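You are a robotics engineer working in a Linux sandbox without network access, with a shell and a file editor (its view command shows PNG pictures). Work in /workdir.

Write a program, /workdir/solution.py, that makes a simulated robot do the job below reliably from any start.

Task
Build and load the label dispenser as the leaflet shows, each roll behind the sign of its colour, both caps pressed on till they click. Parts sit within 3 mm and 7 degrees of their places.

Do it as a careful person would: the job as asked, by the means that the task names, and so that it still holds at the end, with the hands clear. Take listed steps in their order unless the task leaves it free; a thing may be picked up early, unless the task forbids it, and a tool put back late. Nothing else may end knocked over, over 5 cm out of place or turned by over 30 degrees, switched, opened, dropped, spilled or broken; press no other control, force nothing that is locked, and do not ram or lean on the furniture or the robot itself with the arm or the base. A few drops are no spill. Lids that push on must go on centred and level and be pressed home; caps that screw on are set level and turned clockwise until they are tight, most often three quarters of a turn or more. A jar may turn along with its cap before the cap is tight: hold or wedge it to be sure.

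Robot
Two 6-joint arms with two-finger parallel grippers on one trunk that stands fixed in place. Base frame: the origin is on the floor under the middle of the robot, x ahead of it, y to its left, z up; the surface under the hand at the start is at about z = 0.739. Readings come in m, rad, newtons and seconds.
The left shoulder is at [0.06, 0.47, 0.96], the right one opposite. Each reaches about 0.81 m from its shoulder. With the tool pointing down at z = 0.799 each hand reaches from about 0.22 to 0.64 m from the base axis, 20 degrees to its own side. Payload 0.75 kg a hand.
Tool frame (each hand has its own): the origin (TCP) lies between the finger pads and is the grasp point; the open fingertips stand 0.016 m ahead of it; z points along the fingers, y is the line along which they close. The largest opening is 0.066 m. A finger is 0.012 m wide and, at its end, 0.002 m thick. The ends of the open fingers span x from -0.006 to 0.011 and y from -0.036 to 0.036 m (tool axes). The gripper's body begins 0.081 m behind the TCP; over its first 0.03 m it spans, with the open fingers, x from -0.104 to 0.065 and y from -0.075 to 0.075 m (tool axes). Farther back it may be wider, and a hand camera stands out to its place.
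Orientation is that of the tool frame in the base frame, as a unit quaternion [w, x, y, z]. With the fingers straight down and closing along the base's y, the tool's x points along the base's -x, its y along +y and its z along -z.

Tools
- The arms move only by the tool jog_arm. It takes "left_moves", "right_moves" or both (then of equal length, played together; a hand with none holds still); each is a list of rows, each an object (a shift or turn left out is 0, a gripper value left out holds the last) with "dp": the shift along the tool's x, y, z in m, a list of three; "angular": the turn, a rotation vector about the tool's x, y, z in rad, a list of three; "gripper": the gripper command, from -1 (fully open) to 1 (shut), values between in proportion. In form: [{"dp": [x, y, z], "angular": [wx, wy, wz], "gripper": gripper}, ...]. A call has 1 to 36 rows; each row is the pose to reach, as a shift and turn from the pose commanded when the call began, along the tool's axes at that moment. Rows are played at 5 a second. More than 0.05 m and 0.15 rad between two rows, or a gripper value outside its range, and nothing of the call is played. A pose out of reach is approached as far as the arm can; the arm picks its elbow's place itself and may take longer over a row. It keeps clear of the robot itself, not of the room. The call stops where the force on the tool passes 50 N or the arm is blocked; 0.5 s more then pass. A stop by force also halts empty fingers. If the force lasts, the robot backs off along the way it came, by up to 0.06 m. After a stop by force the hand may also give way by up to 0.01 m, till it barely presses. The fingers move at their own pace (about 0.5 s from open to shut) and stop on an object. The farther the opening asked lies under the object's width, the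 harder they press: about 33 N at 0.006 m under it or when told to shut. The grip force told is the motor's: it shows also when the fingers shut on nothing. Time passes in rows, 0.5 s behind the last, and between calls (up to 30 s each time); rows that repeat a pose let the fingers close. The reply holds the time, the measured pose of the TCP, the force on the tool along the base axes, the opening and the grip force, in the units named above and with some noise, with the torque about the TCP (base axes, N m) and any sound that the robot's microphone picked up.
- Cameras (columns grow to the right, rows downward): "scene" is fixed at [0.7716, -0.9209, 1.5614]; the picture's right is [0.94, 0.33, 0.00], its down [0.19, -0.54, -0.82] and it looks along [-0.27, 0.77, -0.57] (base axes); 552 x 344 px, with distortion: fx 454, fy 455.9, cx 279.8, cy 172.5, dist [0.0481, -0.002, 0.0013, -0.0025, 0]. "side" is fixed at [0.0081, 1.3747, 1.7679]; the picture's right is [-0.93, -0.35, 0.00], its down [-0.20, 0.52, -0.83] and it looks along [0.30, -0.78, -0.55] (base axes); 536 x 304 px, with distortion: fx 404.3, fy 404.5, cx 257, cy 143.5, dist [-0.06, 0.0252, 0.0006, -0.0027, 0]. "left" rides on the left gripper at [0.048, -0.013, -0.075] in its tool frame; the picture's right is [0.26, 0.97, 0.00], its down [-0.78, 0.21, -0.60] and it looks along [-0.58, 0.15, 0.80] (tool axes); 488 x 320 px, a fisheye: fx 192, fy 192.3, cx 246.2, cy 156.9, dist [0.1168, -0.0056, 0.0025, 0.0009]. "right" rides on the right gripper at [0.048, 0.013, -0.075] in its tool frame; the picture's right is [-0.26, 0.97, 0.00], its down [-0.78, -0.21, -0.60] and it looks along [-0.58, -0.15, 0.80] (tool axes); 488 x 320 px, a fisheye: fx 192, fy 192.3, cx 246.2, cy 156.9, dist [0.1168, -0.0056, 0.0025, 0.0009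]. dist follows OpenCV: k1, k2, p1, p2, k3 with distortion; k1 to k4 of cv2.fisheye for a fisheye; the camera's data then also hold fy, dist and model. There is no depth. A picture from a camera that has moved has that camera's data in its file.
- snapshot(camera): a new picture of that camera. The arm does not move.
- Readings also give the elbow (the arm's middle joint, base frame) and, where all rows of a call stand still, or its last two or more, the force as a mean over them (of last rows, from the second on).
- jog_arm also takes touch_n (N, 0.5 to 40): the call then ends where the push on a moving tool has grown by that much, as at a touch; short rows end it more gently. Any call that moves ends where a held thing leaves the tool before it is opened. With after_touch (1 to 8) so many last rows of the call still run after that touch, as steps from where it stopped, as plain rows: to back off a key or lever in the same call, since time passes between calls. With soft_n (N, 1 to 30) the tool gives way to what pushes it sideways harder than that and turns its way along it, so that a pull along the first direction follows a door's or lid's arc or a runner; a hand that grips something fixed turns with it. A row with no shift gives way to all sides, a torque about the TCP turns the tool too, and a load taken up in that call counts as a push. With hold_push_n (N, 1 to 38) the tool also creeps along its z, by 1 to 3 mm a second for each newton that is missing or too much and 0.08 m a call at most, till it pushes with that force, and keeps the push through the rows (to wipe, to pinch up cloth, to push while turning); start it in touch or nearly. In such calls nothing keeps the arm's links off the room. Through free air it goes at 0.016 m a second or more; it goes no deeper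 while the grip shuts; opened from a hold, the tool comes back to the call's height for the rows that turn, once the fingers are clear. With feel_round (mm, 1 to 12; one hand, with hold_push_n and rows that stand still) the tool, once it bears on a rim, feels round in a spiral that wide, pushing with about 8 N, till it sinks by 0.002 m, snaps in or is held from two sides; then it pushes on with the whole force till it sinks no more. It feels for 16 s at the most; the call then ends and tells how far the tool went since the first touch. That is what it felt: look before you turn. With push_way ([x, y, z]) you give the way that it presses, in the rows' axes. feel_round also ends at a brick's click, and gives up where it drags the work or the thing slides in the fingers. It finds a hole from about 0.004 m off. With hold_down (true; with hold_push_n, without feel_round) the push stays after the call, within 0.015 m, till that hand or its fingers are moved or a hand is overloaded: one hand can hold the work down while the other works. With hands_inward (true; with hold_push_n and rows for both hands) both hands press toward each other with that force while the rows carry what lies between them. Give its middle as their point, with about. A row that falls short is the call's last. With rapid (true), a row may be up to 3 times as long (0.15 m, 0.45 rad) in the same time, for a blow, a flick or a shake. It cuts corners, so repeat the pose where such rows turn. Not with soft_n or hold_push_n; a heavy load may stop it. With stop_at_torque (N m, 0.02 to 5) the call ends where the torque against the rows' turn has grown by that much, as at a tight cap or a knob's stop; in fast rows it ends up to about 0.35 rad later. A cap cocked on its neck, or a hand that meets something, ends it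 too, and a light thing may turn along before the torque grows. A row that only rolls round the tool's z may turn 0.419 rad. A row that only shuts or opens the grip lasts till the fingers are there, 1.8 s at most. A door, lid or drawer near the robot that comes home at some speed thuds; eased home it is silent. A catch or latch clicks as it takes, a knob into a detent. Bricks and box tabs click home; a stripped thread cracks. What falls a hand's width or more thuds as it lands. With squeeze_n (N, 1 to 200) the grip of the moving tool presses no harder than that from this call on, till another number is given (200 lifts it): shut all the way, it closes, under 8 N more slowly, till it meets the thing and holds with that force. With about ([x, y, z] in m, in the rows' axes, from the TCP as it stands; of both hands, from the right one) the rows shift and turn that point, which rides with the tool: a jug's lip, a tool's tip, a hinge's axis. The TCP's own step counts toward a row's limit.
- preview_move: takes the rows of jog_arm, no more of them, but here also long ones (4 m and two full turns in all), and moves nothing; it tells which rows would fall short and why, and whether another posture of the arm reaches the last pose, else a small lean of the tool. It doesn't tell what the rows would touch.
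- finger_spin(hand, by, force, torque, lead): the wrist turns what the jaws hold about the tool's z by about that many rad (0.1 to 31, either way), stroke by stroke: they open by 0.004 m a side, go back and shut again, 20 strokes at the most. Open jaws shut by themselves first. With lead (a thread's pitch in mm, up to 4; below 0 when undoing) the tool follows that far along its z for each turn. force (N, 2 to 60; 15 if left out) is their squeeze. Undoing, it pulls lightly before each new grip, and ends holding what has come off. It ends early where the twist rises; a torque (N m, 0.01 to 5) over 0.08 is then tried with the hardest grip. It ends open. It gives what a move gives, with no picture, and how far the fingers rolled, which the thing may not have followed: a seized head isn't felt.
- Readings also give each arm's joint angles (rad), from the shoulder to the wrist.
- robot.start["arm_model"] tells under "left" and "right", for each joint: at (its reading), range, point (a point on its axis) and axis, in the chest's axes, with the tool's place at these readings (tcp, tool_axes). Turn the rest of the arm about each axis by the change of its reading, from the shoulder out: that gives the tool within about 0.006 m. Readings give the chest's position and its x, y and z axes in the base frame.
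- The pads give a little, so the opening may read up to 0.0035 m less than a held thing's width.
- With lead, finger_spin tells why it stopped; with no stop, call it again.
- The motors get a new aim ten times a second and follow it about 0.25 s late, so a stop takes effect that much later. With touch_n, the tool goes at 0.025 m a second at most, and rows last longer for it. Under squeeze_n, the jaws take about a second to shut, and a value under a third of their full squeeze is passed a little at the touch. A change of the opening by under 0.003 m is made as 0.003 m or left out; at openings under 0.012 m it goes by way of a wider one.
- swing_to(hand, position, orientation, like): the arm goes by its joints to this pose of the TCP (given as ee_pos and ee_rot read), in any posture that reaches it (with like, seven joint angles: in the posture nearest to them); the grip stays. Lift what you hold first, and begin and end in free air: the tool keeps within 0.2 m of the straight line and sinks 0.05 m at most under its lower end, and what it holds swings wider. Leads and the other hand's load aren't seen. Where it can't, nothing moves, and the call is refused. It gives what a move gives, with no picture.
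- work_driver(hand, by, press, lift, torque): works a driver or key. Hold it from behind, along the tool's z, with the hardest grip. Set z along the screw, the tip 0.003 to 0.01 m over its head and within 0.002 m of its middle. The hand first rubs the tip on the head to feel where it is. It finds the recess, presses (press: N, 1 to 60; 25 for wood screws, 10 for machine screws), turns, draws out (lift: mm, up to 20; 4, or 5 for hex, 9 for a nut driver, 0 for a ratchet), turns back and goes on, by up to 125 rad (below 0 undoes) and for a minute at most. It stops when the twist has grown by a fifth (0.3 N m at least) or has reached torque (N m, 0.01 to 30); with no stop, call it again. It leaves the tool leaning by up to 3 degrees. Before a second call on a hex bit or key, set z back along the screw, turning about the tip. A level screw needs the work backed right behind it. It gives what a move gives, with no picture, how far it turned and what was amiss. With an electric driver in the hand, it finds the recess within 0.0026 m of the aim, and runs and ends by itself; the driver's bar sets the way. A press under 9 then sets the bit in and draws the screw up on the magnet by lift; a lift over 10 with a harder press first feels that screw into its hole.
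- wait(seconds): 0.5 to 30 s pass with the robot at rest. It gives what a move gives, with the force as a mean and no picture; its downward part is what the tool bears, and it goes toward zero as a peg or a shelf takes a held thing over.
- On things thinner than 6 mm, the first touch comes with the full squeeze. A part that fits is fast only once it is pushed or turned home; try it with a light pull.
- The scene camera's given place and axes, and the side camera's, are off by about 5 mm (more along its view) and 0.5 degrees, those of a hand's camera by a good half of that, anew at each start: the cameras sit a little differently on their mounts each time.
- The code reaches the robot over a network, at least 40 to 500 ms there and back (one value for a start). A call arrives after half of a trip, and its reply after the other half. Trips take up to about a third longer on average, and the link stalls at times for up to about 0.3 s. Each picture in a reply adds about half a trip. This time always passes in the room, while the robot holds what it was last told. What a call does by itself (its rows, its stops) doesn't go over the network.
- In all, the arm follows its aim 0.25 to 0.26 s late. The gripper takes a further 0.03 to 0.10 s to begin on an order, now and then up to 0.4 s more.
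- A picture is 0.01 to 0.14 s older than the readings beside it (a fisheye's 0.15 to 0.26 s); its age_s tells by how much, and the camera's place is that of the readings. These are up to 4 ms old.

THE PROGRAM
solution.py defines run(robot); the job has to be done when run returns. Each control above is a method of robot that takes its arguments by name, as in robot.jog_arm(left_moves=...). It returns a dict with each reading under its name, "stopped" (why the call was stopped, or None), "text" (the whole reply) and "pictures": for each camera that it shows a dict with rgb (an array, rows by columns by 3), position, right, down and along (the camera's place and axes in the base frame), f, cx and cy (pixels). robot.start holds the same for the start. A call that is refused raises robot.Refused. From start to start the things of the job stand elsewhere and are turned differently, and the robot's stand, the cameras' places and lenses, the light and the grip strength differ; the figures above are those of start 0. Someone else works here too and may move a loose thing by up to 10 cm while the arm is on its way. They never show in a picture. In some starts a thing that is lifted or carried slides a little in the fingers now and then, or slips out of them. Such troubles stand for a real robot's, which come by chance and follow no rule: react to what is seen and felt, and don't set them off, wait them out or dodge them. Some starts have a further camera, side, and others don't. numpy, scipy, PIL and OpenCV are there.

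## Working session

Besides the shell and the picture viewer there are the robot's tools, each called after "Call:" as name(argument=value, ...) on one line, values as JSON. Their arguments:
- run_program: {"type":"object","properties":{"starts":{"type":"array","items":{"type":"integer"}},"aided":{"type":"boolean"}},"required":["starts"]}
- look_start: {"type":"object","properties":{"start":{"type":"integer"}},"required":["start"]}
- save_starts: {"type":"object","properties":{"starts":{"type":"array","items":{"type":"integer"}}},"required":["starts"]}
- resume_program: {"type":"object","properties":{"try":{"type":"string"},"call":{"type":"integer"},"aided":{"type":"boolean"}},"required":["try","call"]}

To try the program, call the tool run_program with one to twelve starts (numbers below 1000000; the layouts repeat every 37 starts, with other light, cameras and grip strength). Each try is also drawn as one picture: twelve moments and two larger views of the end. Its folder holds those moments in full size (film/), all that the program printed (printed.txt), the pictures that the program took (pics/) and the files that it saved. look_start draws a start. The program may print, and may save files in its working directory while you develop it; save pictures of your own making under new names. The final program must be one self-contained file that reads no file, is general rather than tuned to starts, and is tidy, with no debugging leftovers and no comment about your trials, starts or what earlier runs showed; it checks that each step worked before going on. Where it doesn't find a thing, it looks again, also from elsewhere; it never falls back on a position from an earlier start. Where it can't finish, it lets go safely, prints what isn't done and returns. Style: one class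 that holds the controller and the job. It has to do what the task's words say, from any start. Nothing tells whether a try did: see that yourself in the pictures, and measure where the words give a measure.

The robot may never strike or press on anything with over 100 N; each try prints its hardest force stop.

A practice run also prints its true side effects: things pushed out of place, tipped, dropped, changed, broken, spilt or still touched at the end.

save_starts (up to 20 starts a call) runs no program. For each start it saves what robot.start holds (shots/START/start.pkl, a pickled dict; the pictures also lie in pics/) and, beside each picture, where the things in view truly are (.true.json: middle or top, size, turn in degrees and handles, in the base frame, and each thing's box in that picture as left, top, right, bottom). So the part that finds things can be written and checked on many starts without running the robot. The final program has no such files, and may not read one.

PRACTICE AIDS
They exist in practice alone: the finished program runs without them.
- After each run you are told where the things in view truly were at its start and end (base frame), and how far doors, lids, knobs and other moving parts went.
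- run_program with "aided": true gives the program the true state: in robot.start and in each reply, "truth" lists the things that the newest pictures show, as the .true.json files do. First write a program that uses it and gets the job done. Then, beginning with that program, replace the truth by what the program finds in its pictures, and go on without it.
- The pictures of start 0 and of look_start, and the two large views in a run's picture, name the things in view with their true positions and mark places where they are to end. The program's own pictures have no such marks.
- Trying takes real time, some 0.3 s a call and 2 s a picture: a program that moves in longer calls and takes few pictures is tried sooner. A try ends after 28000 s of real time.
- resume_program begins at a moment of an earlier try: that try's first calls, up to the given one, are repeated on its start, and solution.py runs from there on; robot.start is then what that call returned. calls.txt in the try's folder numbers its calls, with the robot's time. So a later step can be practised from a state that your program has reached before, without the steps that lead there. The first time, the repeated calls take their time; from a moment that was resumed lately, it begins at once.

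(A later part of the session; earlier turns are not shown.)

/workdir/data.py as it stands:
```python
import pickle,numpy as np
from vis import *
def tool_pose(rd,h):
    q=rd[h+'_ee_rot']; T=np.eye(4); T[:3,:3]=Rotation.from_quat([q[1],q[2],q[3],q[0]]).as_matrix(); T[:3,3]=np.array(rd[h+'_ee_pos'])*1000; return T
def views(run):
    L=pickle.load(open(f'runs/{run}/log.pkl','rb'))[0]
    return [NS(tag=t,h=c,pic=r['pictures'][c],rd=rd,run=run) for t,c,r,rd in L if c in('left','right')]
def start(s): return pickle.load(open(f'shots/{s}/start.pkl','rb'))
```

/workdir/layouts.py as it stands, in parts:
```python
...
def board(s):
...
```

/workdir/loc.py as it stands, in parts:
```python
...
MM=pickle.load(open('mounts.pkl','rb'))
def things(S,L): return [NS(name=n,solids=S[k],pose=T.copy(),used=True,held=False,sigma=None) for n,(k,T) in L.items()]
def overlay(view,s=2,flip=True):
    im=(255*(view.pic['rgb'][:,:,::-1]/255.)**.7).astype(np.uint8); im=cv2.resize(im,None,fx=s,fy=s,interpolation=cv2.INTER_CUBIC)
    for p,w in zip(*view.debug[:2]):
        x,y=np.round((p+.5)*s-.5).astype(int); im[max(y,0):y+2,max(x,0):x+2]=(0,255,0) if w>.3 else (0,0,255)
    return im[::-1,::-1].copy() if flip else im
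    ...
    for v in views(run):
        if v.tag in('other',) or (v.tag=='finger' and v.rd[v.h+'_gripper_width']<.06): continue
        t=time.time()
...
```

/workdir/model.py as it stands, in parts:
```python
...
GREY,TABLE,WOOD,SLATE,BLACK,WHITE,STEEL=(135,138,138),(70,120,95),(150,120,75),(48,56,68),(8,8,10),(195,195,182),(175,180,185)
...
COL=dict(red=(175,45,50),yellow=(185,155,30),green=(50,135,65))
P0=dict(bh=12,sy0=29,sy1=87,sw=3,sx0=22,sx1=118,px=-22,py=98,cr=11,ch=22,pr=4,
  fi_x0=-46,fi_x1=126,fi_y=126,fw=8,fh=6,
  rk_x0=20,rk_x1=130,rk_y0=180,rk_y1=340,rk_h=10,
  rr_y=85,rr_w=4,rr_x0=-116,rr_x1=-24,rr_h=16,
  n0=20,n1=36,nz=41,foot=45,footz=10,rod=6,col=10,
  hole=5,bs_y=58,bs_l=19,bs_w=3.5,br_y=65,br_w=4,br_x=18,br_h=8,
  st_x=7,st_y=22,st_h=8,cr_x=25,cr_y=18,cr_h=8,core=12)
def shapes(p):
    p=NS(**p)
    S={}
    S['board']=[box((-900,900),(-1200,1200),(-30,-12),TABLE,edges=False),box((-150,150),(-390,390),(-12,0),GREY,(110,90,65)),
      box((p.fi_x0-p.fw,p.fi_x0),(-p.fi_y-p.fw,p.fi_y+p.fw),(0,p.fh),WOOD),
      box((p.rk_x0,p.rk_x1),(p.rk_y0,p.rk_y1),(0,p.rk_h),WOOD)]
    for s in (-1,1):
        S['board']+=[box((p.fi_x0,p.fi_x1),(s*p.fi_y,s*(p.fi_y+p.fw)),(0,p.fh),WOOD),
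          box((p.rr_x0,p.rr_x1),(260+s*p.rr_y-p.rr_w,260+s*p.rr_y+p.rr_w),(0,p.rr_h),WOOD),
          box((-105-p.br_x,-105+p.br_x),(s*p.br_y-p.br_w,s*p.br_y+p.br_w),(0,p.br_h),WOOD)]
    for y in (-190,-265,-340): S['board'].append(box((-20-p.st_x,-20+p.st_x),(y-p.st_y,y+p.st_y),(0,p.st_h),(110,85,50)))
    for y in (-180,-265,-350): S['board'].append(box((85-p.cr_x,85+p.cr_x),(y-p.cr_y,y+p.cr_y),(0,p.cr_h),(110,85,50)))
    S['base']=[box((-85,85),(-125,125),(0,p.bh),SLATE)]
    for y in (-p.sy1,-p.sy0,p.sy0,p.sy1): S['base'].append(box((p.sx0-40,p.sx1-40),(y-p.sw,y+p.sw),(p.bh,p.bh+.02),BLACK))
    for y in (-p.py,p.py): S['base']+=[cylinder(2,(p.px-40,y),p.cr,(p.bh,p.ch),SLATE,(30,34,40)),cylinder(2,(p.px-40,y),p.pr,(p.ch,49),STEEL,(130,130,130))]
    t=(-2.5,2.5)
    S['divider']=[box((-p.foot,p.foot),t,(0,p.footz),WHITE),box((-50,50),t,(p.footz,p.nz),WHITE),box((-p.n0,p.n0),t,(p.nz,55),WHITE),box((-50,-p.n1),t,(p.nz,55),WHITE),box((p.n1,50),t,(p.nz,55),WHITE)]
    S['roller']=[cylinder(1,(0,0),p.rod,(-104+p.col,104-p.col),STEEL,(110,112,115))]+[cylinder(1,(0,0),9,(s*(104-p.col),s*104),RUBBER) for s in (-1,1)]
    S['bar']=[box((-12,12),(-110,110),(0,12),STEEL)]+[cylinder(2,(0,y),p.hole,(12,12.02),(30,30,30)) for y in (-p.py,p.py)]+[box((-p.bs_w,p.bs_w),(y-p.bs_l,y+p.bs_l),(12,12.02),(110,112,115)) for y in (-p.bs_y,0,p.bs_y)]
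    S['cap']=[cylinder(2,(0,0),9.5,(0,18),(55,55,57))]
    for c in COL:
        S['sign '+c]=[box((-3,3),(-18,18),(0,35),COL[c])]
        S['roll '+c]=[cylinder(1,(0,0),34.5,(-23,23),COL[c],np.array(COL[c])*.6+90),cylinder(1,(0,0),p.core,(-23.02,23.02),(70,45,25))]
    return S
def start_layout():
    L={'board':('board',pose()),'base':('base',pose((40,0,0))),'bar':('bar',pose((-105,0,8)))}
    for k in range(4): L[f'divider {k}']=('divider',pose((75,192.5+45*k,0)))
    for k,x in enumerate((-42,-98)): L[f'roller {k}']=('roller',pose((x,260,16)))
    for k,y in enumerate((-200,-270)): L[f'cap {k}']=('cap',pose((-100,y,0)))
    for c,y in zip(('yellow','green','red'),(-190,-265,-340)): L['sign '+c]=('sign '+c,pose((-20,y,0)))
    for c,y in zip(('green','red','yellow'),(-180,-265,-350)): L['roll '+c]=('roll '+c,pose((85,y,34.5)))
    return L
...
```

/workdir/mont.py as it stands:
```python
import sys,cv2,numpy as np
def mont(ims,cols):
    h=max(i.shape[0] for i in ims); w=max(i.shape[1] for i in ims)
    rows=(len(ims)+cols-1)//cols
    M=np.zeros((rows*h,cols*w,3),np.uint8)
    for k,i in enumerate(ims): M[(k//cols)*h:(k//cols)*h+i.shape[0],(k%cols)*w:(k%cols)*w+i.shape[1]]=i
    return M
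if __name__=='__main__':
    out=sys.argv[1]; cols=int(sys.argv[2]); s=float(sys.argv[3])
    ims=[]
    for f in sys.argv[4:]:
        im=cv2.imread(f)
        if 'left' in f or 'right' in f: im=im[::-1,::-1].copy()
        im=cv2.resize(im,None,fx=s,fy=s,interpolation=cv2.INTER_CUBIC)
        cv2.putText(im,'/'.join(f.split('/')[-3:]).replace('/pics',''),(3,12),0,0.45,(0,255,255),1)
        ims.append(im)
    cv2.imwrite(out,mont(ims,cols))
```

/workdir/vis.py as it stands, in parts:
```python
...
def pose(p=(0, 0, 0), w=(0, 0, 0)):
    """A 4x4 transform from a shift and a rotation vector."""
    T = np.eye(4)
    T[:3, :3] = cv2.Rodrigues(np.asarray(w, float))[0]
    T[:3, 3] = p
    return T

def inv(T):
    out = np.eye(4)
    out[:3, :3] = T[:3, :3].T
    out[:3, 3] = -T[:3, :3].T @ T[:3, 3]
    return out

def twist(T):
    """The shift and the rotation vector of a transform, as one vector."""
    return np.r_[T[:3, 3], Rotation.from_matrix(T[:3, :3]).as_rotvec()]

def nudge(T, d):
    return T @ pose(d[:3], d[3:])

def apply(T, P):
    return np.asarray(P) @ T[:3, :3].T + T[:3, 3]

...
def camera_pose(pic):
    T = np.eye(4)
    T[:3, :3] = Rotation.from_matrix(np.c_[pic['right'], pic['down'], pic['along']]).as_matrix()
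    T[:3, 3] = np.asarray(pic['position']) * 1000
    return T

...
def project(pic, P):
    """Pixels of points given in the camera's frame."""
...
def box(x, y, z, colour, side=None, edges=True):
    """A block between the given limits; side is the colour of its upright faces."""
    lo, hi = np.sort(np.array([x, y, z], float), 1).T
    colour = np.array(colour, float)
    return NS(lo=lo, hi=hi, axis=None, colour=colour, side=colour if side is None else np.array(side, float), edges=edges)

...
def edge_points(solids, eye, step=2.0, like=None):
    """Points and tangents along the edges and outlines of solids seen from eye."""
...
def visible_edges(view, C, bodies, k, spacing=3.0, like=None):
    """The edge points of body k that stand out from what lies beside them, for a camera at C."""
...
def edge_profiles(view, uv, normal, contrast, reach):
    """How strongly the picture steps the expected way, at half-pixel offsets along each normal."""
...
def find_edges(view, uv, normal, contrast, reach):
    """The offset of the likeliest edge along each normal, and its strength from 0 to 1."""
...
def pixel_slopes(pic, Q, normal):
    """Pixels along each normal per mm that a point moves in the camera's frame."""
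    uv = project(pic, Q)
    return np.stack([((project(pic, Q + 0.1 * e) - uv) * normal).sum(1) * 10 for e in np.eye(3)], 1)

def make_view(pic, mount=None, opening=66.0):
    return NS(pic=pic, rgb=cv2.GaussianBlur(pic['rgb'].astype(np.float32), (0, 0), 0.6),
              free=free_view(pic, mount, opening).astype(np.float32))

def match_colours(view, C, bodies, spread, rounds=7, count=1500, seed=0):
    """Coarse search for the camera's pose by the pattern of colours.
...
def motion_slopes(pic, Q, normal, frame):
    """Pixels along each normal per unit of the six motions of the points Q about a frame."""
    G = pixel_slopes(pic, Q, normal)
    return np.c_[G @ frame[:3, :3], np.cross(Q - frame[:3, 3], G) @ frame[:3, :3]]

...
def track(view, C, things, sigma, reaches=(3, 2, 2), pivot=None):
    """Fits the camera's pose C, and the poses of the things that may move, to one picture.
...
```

View /workdir/v/a.png

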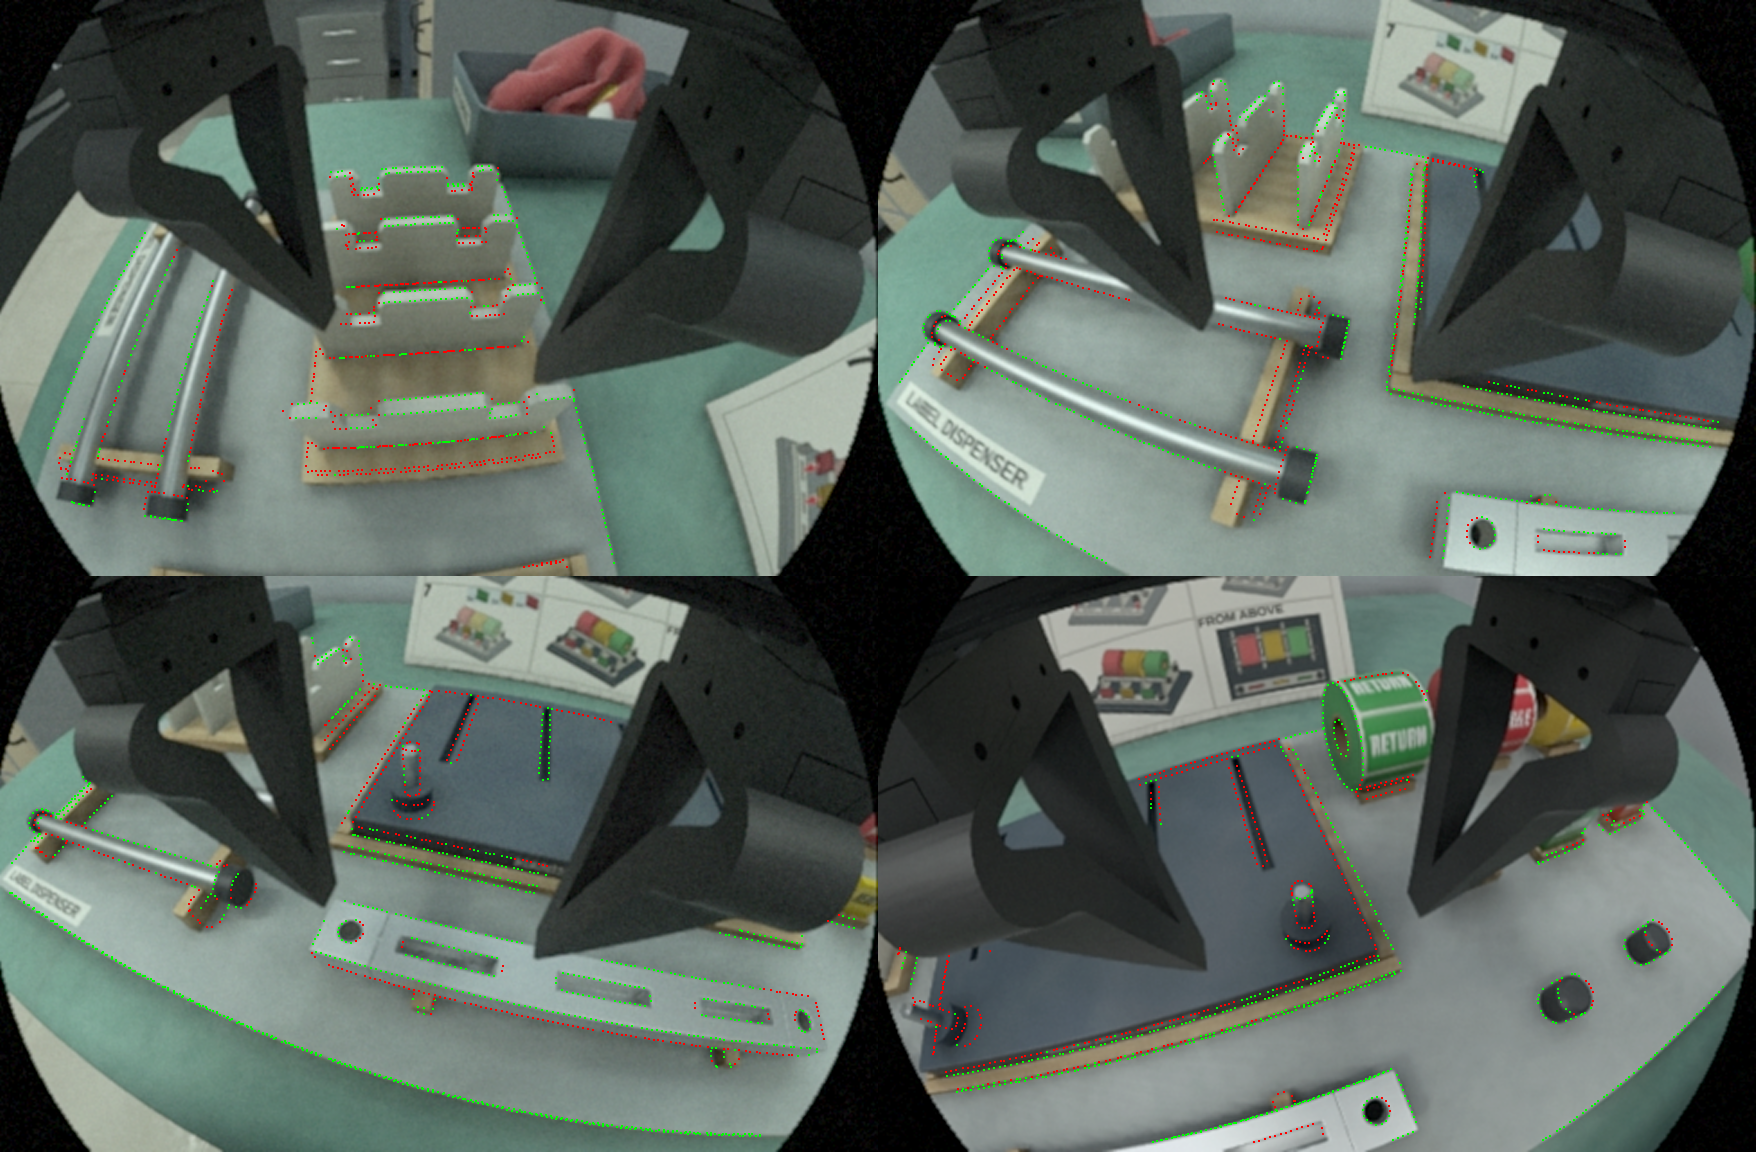

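```bash
cd /workdir; python3 - <<'E'
s=open('model.py').read()
s=s.replace("      box((p.rk_x0","      box((p.fi_x1,p.fi_x1+p.fw),(-p.fi_y-p.fw,p.fi_y+p.fw),(0,p.fh),WOOD),\n      box((p.rk_x0")
s=s.replace("(p.ch,49)","(p.ch,p.ph)").replace("core=12)","core=12,ph=49,bw=12,bl=110,dt=2.5,dh=55,dl=50,rcol=9,hy=98,capr=9.5,caph=18,bsx=0,rl=104)")
s=s.replace("box((-12,12),(-110,110),(0,12),STEEL)","box((-p.bw,p.bw),(-p.bl,p.bl),(0,12),STEEL)").replace("(12,12.02),(30,30,30)) for y in (-p.py,p.py)","(12,12.02),(30,30,30)) for y in (-p.hy,p.hy)").replace("box((-p.bs_w,p.bs_w)","box((p.bsx-p.bs_w,p.bsx+p.bs_w)")
s=s.replace("t=(-2.5,2.5)","t=(-p.dt,p.dt)").replace("(p.nz,55)","(p.nz,p.dh)").replace("(-50,50),t","(-p.dl,p.dl),t").replace("(-50,-p.n1)","(-p.dl,-p.n1)").replace("(p.n1,50)","(p.n1,p.dl)").replace("(0,0),9,","(0,0),p.rcol,").replace("9.5,(0,18)","p.capr,(0,p.caph)").replace("104+p.col","p.rl+p.col").replace("104-p.col","p.rl-p.col").replace("s*104","s*p.rl")
s=s.replace("rr_y=85","rr_y=78").replace("sy0=29,sy1=87","sy0=30,sy1=90").replace("rk_y0=180,rk_y1=340","rk_y0=176,rk_y1=344")
open('model.py','w').write(s)
E
cat > ba.py <<'E'
from loc import *
import os,json
V=pickle.load(open(sys.argv[1] if len(sys.argv)>1 else 'loc.pkl','rb'))
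P=dict(P0)
if os.path.exists('P.json'): P.update(json.load(open('P.json')))
FIX=['foot','footz']
names=[k for k in P if k not in FIX]
for v in V: v.view=make_view(v.pic,v.M,v.rd[v.h+'_gripper_width']*1000)
def lin(v,S,Sd):
    L=getattr(v,'L',None) or start_layout()
    bodies=[(S[k],T) for k,T in L.values()]; out=[]
    for k,(kind,T) in enumerate(L.values()):
        e=visible_edges(v.view,v.C,bodies,k)
        if not len(e.P): continue
        M=inv(v.C)@T; Q=apply(M,e.P); G=pixel_slopes(v.pic,Q,e.normal)@M[:3,:3]; eye=apply(inv(T),v.C[:3,3])
        Jp=np.zeros((len(Q),len(names)))
        for j,S2 in enumerate(Sd):
            if any((a.lo!=b.lo).any() or (a.hi!=b.hi).any() for a,b in zip(S[kind],S2[kind])):
                Jp[:,j]=((edge_points(S2[kind],eye,like=S[kind])[0][e.index]-e.P)*G).sum(1)/.01
        out.append((project(v.pic,Q),e.normal,e.contrast,Jp,-motion_slopes(v.pic,Q,e.normal,np.eye(4))))
    return [np.concatenate(x) for x in zip(*out)]
for it,mode in enumerate(sys.argv[2] if len(sys.argv)>2 else 'sgsgsggg'):
    S=shapes(P); Sd=[shapes({**P,k:P[k]+.01}) for k in names]
    A=[lin(v,S,Sd) for v in V]
    if mode=='s':
        R=20; St=np.concatenate([np.sqrt(np.clip((edge_profiles(v.view,*a[:3],R)[2]-.02)/.2,0,1)) for v,a in zip(V,A)]); J=np.concatenate([a[3] for a in A]); cur=np.zeros(len(J))
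        for rep in range(2):
          for j,k in enumerate(names):
            i=np.flatnonzero(np.abs(J[:,j])>.05); ds=np.arange(-8,8.1,.25)/(1+it/2)
            if len(i)<10: continue
            sc=[St[i,np.clip(np.round(2*(cur[i]+J[i,j]*d+R)).astype(int),0,4*R)].mean()-.002*abs(d) for d in ds]
            d=ds[np.argmax(sc)]; cur+=J[:,j]*d; P[k]+=d
    else:
        n=len(names); N=n+6*len(V); O=[find_edges(v.view,*a[:3],3 if it<5 else 2) for v,a in zip(V,A)]; d=np.zeros(N)
        for sc in (1.5,1,.6,.5):
            H=np.eye(N)*.3; b=np.zeros(N); rs=[]
            for i,(a,(o,w)) in enumerate(zip(A,O)):
                idx=np.r_[:n,n+6*i+np.arange(6)]; J=np.c_[a[3],a[4]]; r=o-J@d[idx]; rs.append(r[w>.5]); w=w/(1+(r/sc)**2)
                H[np.ix_(idx,idx)]+=J.T@(J*w[:,None]); b[idx]+=J.T@(w*o)
            d=np.linalg.solve(H,b)
        for j,k in enumerate(names): P[k]+=d[j]
        for i,v in enumerate(V): v.C=nudge(v.C,d[n+6*i:n+6*i+6])
        print(it,np.median(np.abs(np.concatenate(rs))).round(3),len(np.concatenate(rs)),sum(len(a[0]) for a in A))
print({k:round(float(P[k]),1) for k in P})
json.dump(P,open('P.json','w'))
S=shapes(P)
for v in V:
    track(v.view,v.C,things(S,getattr(v,'L',None) or start_layout()),[2,2,2,.02,.02,.02],(2,)); v.debug=v.view.debug; del v.view
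pickle.dump(V,open('loc.pkl','wb'))
cv2.imwrite('v/a.png',mont([overlay(V[i],1.8) for i in (2,4,25,16)],2))
E
time python3 ba.py
```

```text
1 0.261 24314 31425
3 0.232 25815 31493
5 0.212 24694 31547
6 0.206 24853 31623
7 0.206 24867 31634
{'bh': 17.7, 'sy0': 30.0, 'sy1': 90.0, 'sw': 3.0, 'sx0': 13.5, 'sx1': 114.6, 'px': -23.9, 'py': 98.1, 'cr': 10.8, 'ch': 27.8, 'pr': 2.8, 'fi_x0': -47.0, 'fi_x1': 127.2, 'fi_y': 127.2, 'fw': 7.2, 'fh': 6.1, 'rk_x0': 17.0, 'rk_x1': 133.1, 'rk_y0': 175.0, 'rk_y1': 345.1, 'rk_h': 9.7, 'rr_y': 80.0, 'rr_w': 4.0, 'rr_x0': -120.1, 'rr_x1': -20.2, 'rr_h': 16.0, 'n0': 19.2, 'n1': 32.8, 'nz': 39.3, 'foot': 45.0, 'footz': 10.0, 'rod': -0.4, 'col': 8.8, 'hole': 4.6, 'bs_y': 60.1, 'bs_l': 18.7, 'bs_w': 3.8, 'br_y': 64.9, 'br_w': 3.7, 'br_x': 18.0, 'br_h': 8.0, 'st_x': 6.3, 'st_y': 21.9, 'st_h': 6.9, 'cr_x': 21.8, 'cr_y': 19.8, 'cr_h': 5.7, 'core': 12.7, 'ph': 49.1, 'bw': 11.8, 'bl': 109.7, 'dt': 2.8, 'dh': 55.3, 'dl': 49.9, 'rcol': 8.8, 'hy': 97.9, 'capr': 9.4, 'caph': 16.1, 'bsx': -0.1, 'rl': 104.0}
real	0m37.941s
user	0m38.615s
sys	0m0.199s
```

View /workdir/v/a.png

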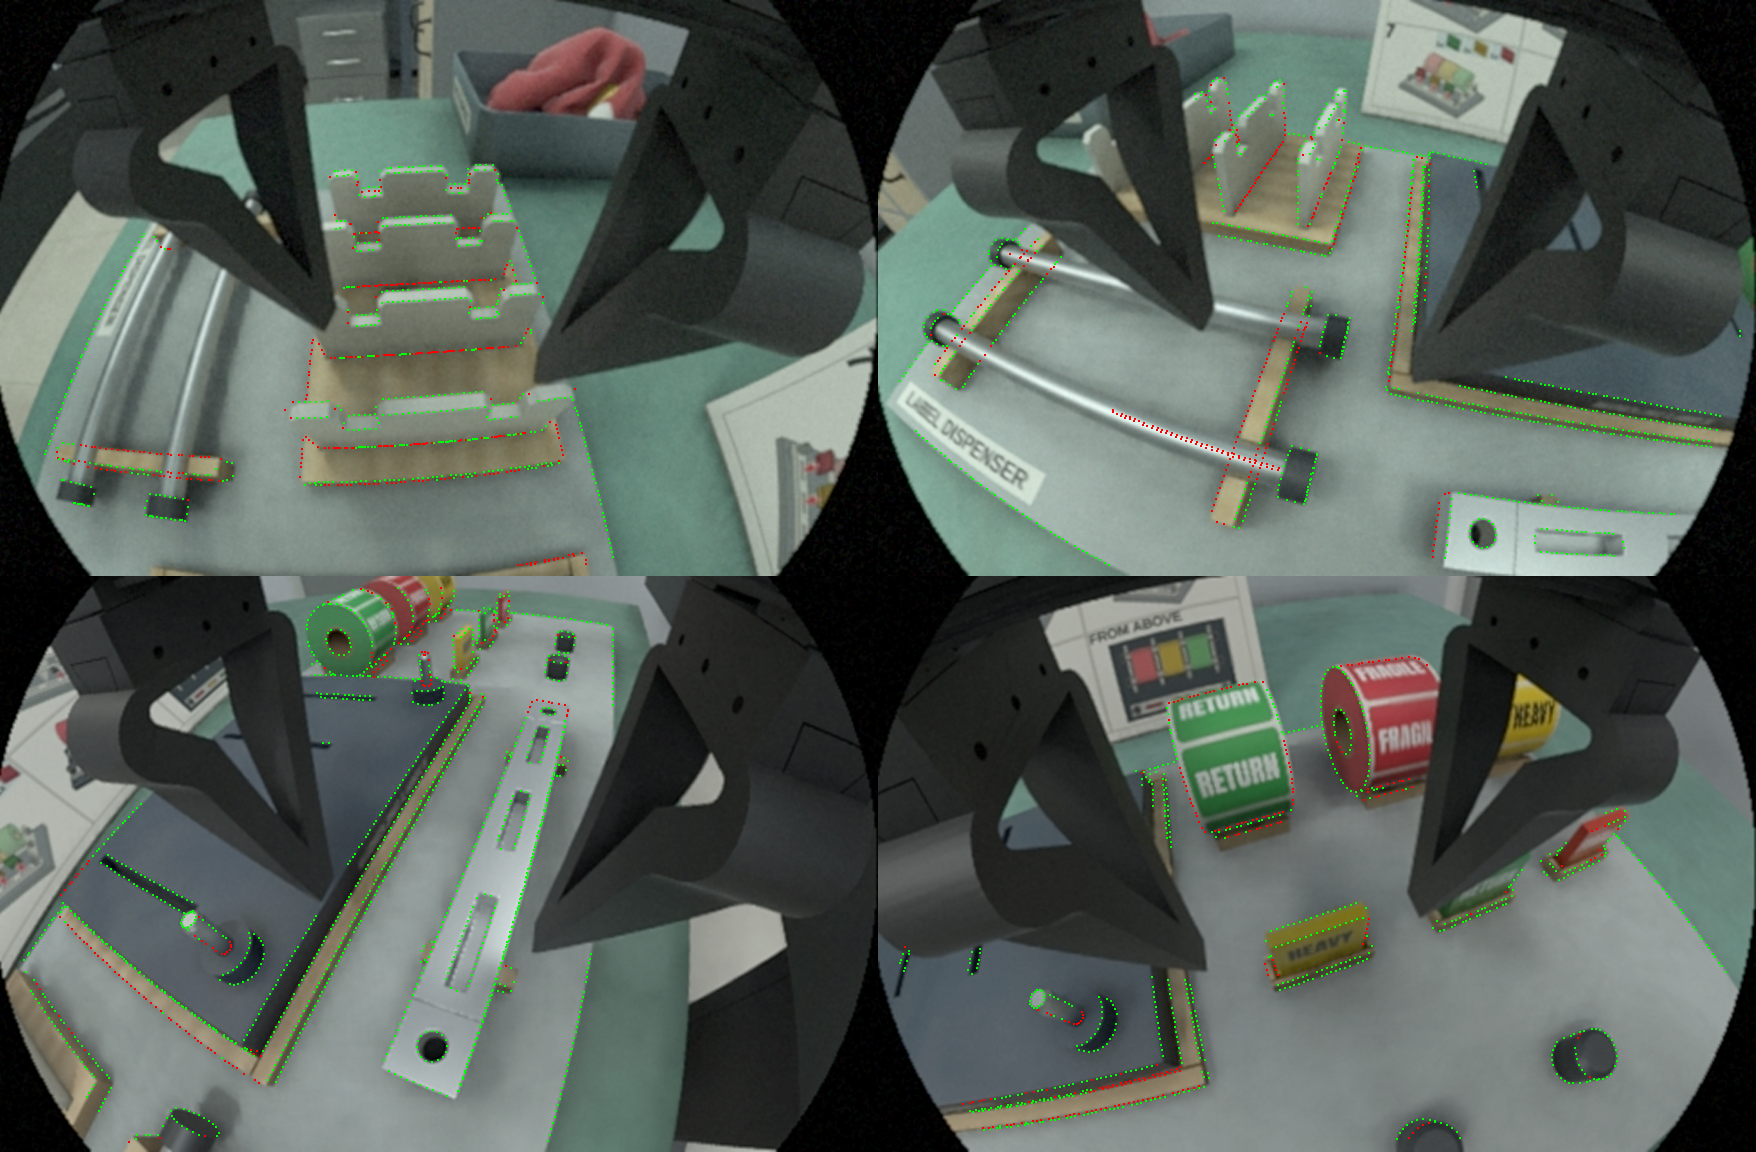

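```bash
cd /workdir
cat > kin.py <<'E'
from vis import *
SHOULDER = np.array([60.0, -470.0, 960.0])
MIRROR = np.diag([1.0, -1.0, 1.0, 1.0])
LIMITS = np.array([(-3.05, 3.05), (-1.81, 1.22), (0.04, 3.1), (-3.05, 3.05), (-1.83, 2.19), (-3.05, 3.05)])
LINKS = [((0, 0, 0), 2), ((0, 0, 0), 1), ((60, 0, 300), 1), ((0, 0, 0), 2), ((0, 0, 300), 1), ((0, 0, 0), 2)]
HAND = 199.7

def chain(hand, q):
    """The tool's pose at joint angles q, and its six motions (base axes, about the TCP) per joint."""
    T, axes, points = pose(SHOULDER), [], []
    for (shift, axis), angle in zip(LINKS, q):
        T = T @ pose(shift, angle * np.eye(3)[axis])
        axes.append(T[:3, axis])
        points.append(T[:3, 3])
    T = T @ pose((0, 0, HAND))
    J = np.c_[np.cross(axes, T[:3, 3] - points), axes].T
    if hand == 'left':
        return MIRROR @ T @ MIRROR, J * np.array([1, -1, 1, -1, 1, -1])[:, None]
    return T, J

def joints(hand, T, near=None):
    """The elbow-up joint angles for a pose of the tool, or None where it is out of reach."""
    if hand == 'left':
        T = MIRROR @ T @ MIRROR
    x, y, z = T[:3, 3] - HAND * T[:3, 2] - SHOULDER
    upper, fore, span = np.hypot(60, 300), 300, np.sqrt(x * x + y * y + z * z)
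    if not 150 < span < upper + fore:
        return None
    lean = np.arccos(z / span)
    a = lean - np.arccos((upper ** 2 + span ** 2 - fore ** 2) / (2 * upper * span))
    b = lean + np.arccos((fore ** 2 + span ** 2 - upper ** 2) / (2 * fore * span))
    waist, shoulder = np.arctan2(y, x), a - np.arctan2(60, 300)
    R = (pose(w=(0, 0, waist)) @ pose(w=(0, b, 0)))[:3, :3].T @ T[:3, :3]
    q = np.array([waist, shoulder, b - shoulder, np.arctan2(R[1, 2], R[0, 2]), np.arccos(np.clip(R[2, 2], -1, 1)),
                  np.arctan2(R[2, 1], -R[2, 0])])
    return q
E
cat > exp3.py <<'E'
import sys; sys.path.insert(0,'/workdir')
from kin import *
from data import tool_pose
import pickle
DOWN=pose(w=(0,np.pi,0))
def run(robot):
    from layouts import board
    st=NS(last=robot.start); log=[]
    cmd={h:tool_pose(robot.start,h) for h in ('left','right')}
    for h in cmd: cmd[h][:3,:3]=DOWN[:3,:3]
    def play(h,Ts,tag,**kw):
        rows=[]
        for T in Ts:
            d=twist(inv(cmd[h])@T); rows.append(dict(dp=(d[:3]/1000).tolist(),angular=d[3:].tolist()))
        st.last=robot.jog_arm(**{h+'_moves':rows},**kw); cmd[h]=Ts[-1]
        log.append(dict(tag=tag,h=h,cmd=Ts[-1],rd={k:v for k,v in st.last.items() if k not in('truth','pictures')}))
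    def go(h,T,tag='go'):
        d=twist(inv(cmd[h])@T); n=int(max(1,np.ceil(np.linalg.norm(d[:3])/30),np.ceil(np.linalg.norm(d[3:])/.12)))
        play(h,[nudge(cmd[h],d*(i+1)/n) for i in range(n)]+[T]*2,tag)
    def snap(h): log[-1]['pic']=robot.snapshot(camera=h)['pictures'][h]
    g=[t for t in robot.start['truth'] if t['name']=='guide bar'][0]
    a=np.radians(g['yaw']+90); W=pose(np.array(g['centre'])*1000,(0,0,a))@pose((105,0,-14))
    for h,y,park in (('left',100,330),('right',-70,-330)):
        other='right' if h=='left' else 'left'
        go(other,W@pose((-50,-park,220))@DOWN)
        T0=W@pose((40,y,110),(0,-np.radians(25),0))@DOWN
        go(h,W@pose((0,y,200))@DOWN); go(h,T0); snap(h)
        for i in range(3):
            st.last=robot.wait(seconds=3); log.append(dict(tag='wait',h=h,cmd=T0,rd={k:v for k,v in st.last.items() if k not in('truth','pictures')}))
        q0=joints(h,T0)
        for j,A in enumerate((.02,.025,.03,.05,.05,.06)):
            for f in (1,.75,.5,.25,0,-.25,-.5,-1,-.75,-.5,-.25,0,.25,.5,1,0):
                play(h,[chain(h,q0+np.eye(6)[j]*A*f)[0]]*2,f'j{j}')
                if h=='left' and f in(1,-1,0) or h=='right' and f in (1,-1): snap(h)
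        go(h,W@pose((0,y,200))@DOWN)
    pickle.dump((log,robot.start),open('log.pkl','wb'))
E
cp exp3.py solution.py
```

```text
(no output)
```

Call:
run_program(starts=[5], aided=true)

```text
start 5: the program ran to its end; ended at 267 s after 262 calls; force stops 0; side effects: none; picture: runs/006_start5/film.png
truly, at the start (base frame, m): divider plate middle [0.467, 0.318, 0.786], turned -89.0 degrees; divider plate middle [0.467, 0.273, 0.786], turned -89.0 degrees; divider plate middle [0.468, 0.228, 0.786], turned -89.0 degrees; divider plate middle [0.469, 0.183, 0.786], turned -89.0 degrees; roller middle [0.295, 0.247, 0.774], turned -89.0 degrees; roller middle [0.351, 0.248, 0.774], turned -89.0 degrees; sticker roll middle [0.488, -0.274, 0.793], turned -89.0 degrees; lane sign middle [0.384, -0.351, 0.776], turned -89.0 degrees; sticker roll middle [0.49, -0.359, 0.793], turned -89.0 degrees; lane sign middle [0.382, -0.202, 0.776], turned -89.0 degrees; sticker roll middle [0.486, -0.189, 0.793], turned -89.0 degrees; lane sign middle [0.383, -0.276, 0.776], turned -89.0 degrees; guide bar middle [0.293, -0.013, 0.772], turned -89.0 degrees; push cap middle [0.292, -0.193, 0.767], turned -99.0 degrees; push cap middle [0.303, -0.283, 0.767], turned -89.0 degrees; dispenser kit board middle [0.398, -0.011, 0.76], turned -89.0 degrees
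truly, at the end (base frame, m): divider plate middle [0.467, 0.318, 0.786], turned -89.0 degrees; divider plate middle [0.467, 0.273, 0.786], turned -89.0 degrees; divider plate middle [0.468, 0.228, 0.786], turned -89.0 degrees; divider plate middle [0.469, 0.183, 0.786], turned -89.0 degrees; roller middle [0.295, 0.247, 0.774], turned -89.0 degrees; roller middle [0.351, 0.248, 0.774], turned -89.0 degrees; sticker roll middle [0.488, -0.274, 0.793], turned -89.0 degrees; lane sign middle [0.384, -0.351, 0.776], turned -89.0 degrees; sticker roll middle [0.49, -0.359, 0.793], turned -89.0 degrees; lane sign middle [0.382, -0.202, 0.776], turned -89.0 degrees; sticker roll middle [0.486, -0.189, 0.793], turned -89.0 degrees; lane sign middle [0.383, -0.276, 0.776], turned -89.0 degrees; guide bar middle [0.293, -0.013, 0.772], turned -89.0 degrees; push cap middle [0.292, -0.193, 0.767], turned -99.0 degrees; push cap middle [0.303, -0.283, 0.767], turned -89.0 degrees; dispenser base middle [0.438, -0.01, 0.783], turned -89.0 degrees
```

```bash
cd /workdir; cat > an3.py <<'E'
from loc import *
from kin import *
import json
P=dict(P0); P.update(json.load(open('P.json'))); P['rod']=6; S=shapes(P)
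log,st=pickle.load(open('runs/006_start5/log.pkl','rb'))
c,a=board(5); W=pose(c*1000,(0,0,a)); E={}
for e in log:
    h=e['h']; T=tool_pose(e['rd'],h); e['q']=np.array(e['rd'][h+'_joint angles'])[[0,1,3,4,5,6]]; e['qc']=joints(h,e['cmd'])
    e['tau']=chain(h,e['q'])[1].T@np.r_[np.array(e['rd'][h+'_wrist_force'])/1000,e['rd'][h+'_ft_torque']]
    if 'pic' in e:
        M=MM[(5,h)]; T=camera_pose(e['pic'])@inv(inv(tool_pose(st,h))@camera_pose(st['pictures'][h])); C0=inv(W)@T@M; view=make_view(e['pic'],M,66); Th=things(S,start_layout())
        if h not in E: C=match_colours(view,C0,[(t.solids,t.pose) for t in Th],lambda z:nudge(C0,z*[8,8,8,.06,.06,.06]))[0]
        else: C=C0@E[h]
        C,cov=track(view,C,Th,[4,4,4,.03,.03,.03],(10,3,2,2)); E[h]=inv(C0)@C
        e['true']=W@C@inv(M); e['dq']=joints(h,e['true'])-joints(h,T)
for h in ('left','right'):
    L=[e for e in log if e['h']==h]
    e=L[-3]; print(h,'fk err',twist(inv(chain(h,e['q'])[0])@tool_pose(e['rd'],h)),e['q'])
    for e in L:
        if e['tag']=='wait': print('wait',(e['qc']-e['q'])*1000,e['tau'],e['rd'][h+'_ee_pos'])
    for j in range(6):
        K=[e for e in L if e['tag']==f'j{j}']; q0=K[-1]['qc'][j]
        if j==0: print(' cmd',np.array([e['qc'][j]-q0 for e in K])*1000)
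        print(j,'q  ',np.round(np.array([e['q'][j]-q0 for e in K])*1000).astype(int),'A',round((K[0]['qc'][j]-q0)*1000))
        if h=='left': print('  tau',np.array([e['tau'][j] for e in K]).round(1))
        print('  hid',[np.round(e['dq']*1000).astype(int).tolist() for e in K if 'dq' in e])
E
python3 an3.py
```

```text
Traceback (most recent call last):
  File "/workdir/an3.py", line 15, in <module>
    e['true']=W@C@inv(M); e['dq']=joints(h,e['true'])-joints(h,T)
                                  ~~~~~~~~~~~~~~~~~~~^~~~~~~~~~~~
TypeError: unsupported operand type(s) for -: 'NoneType' and 'float'
```

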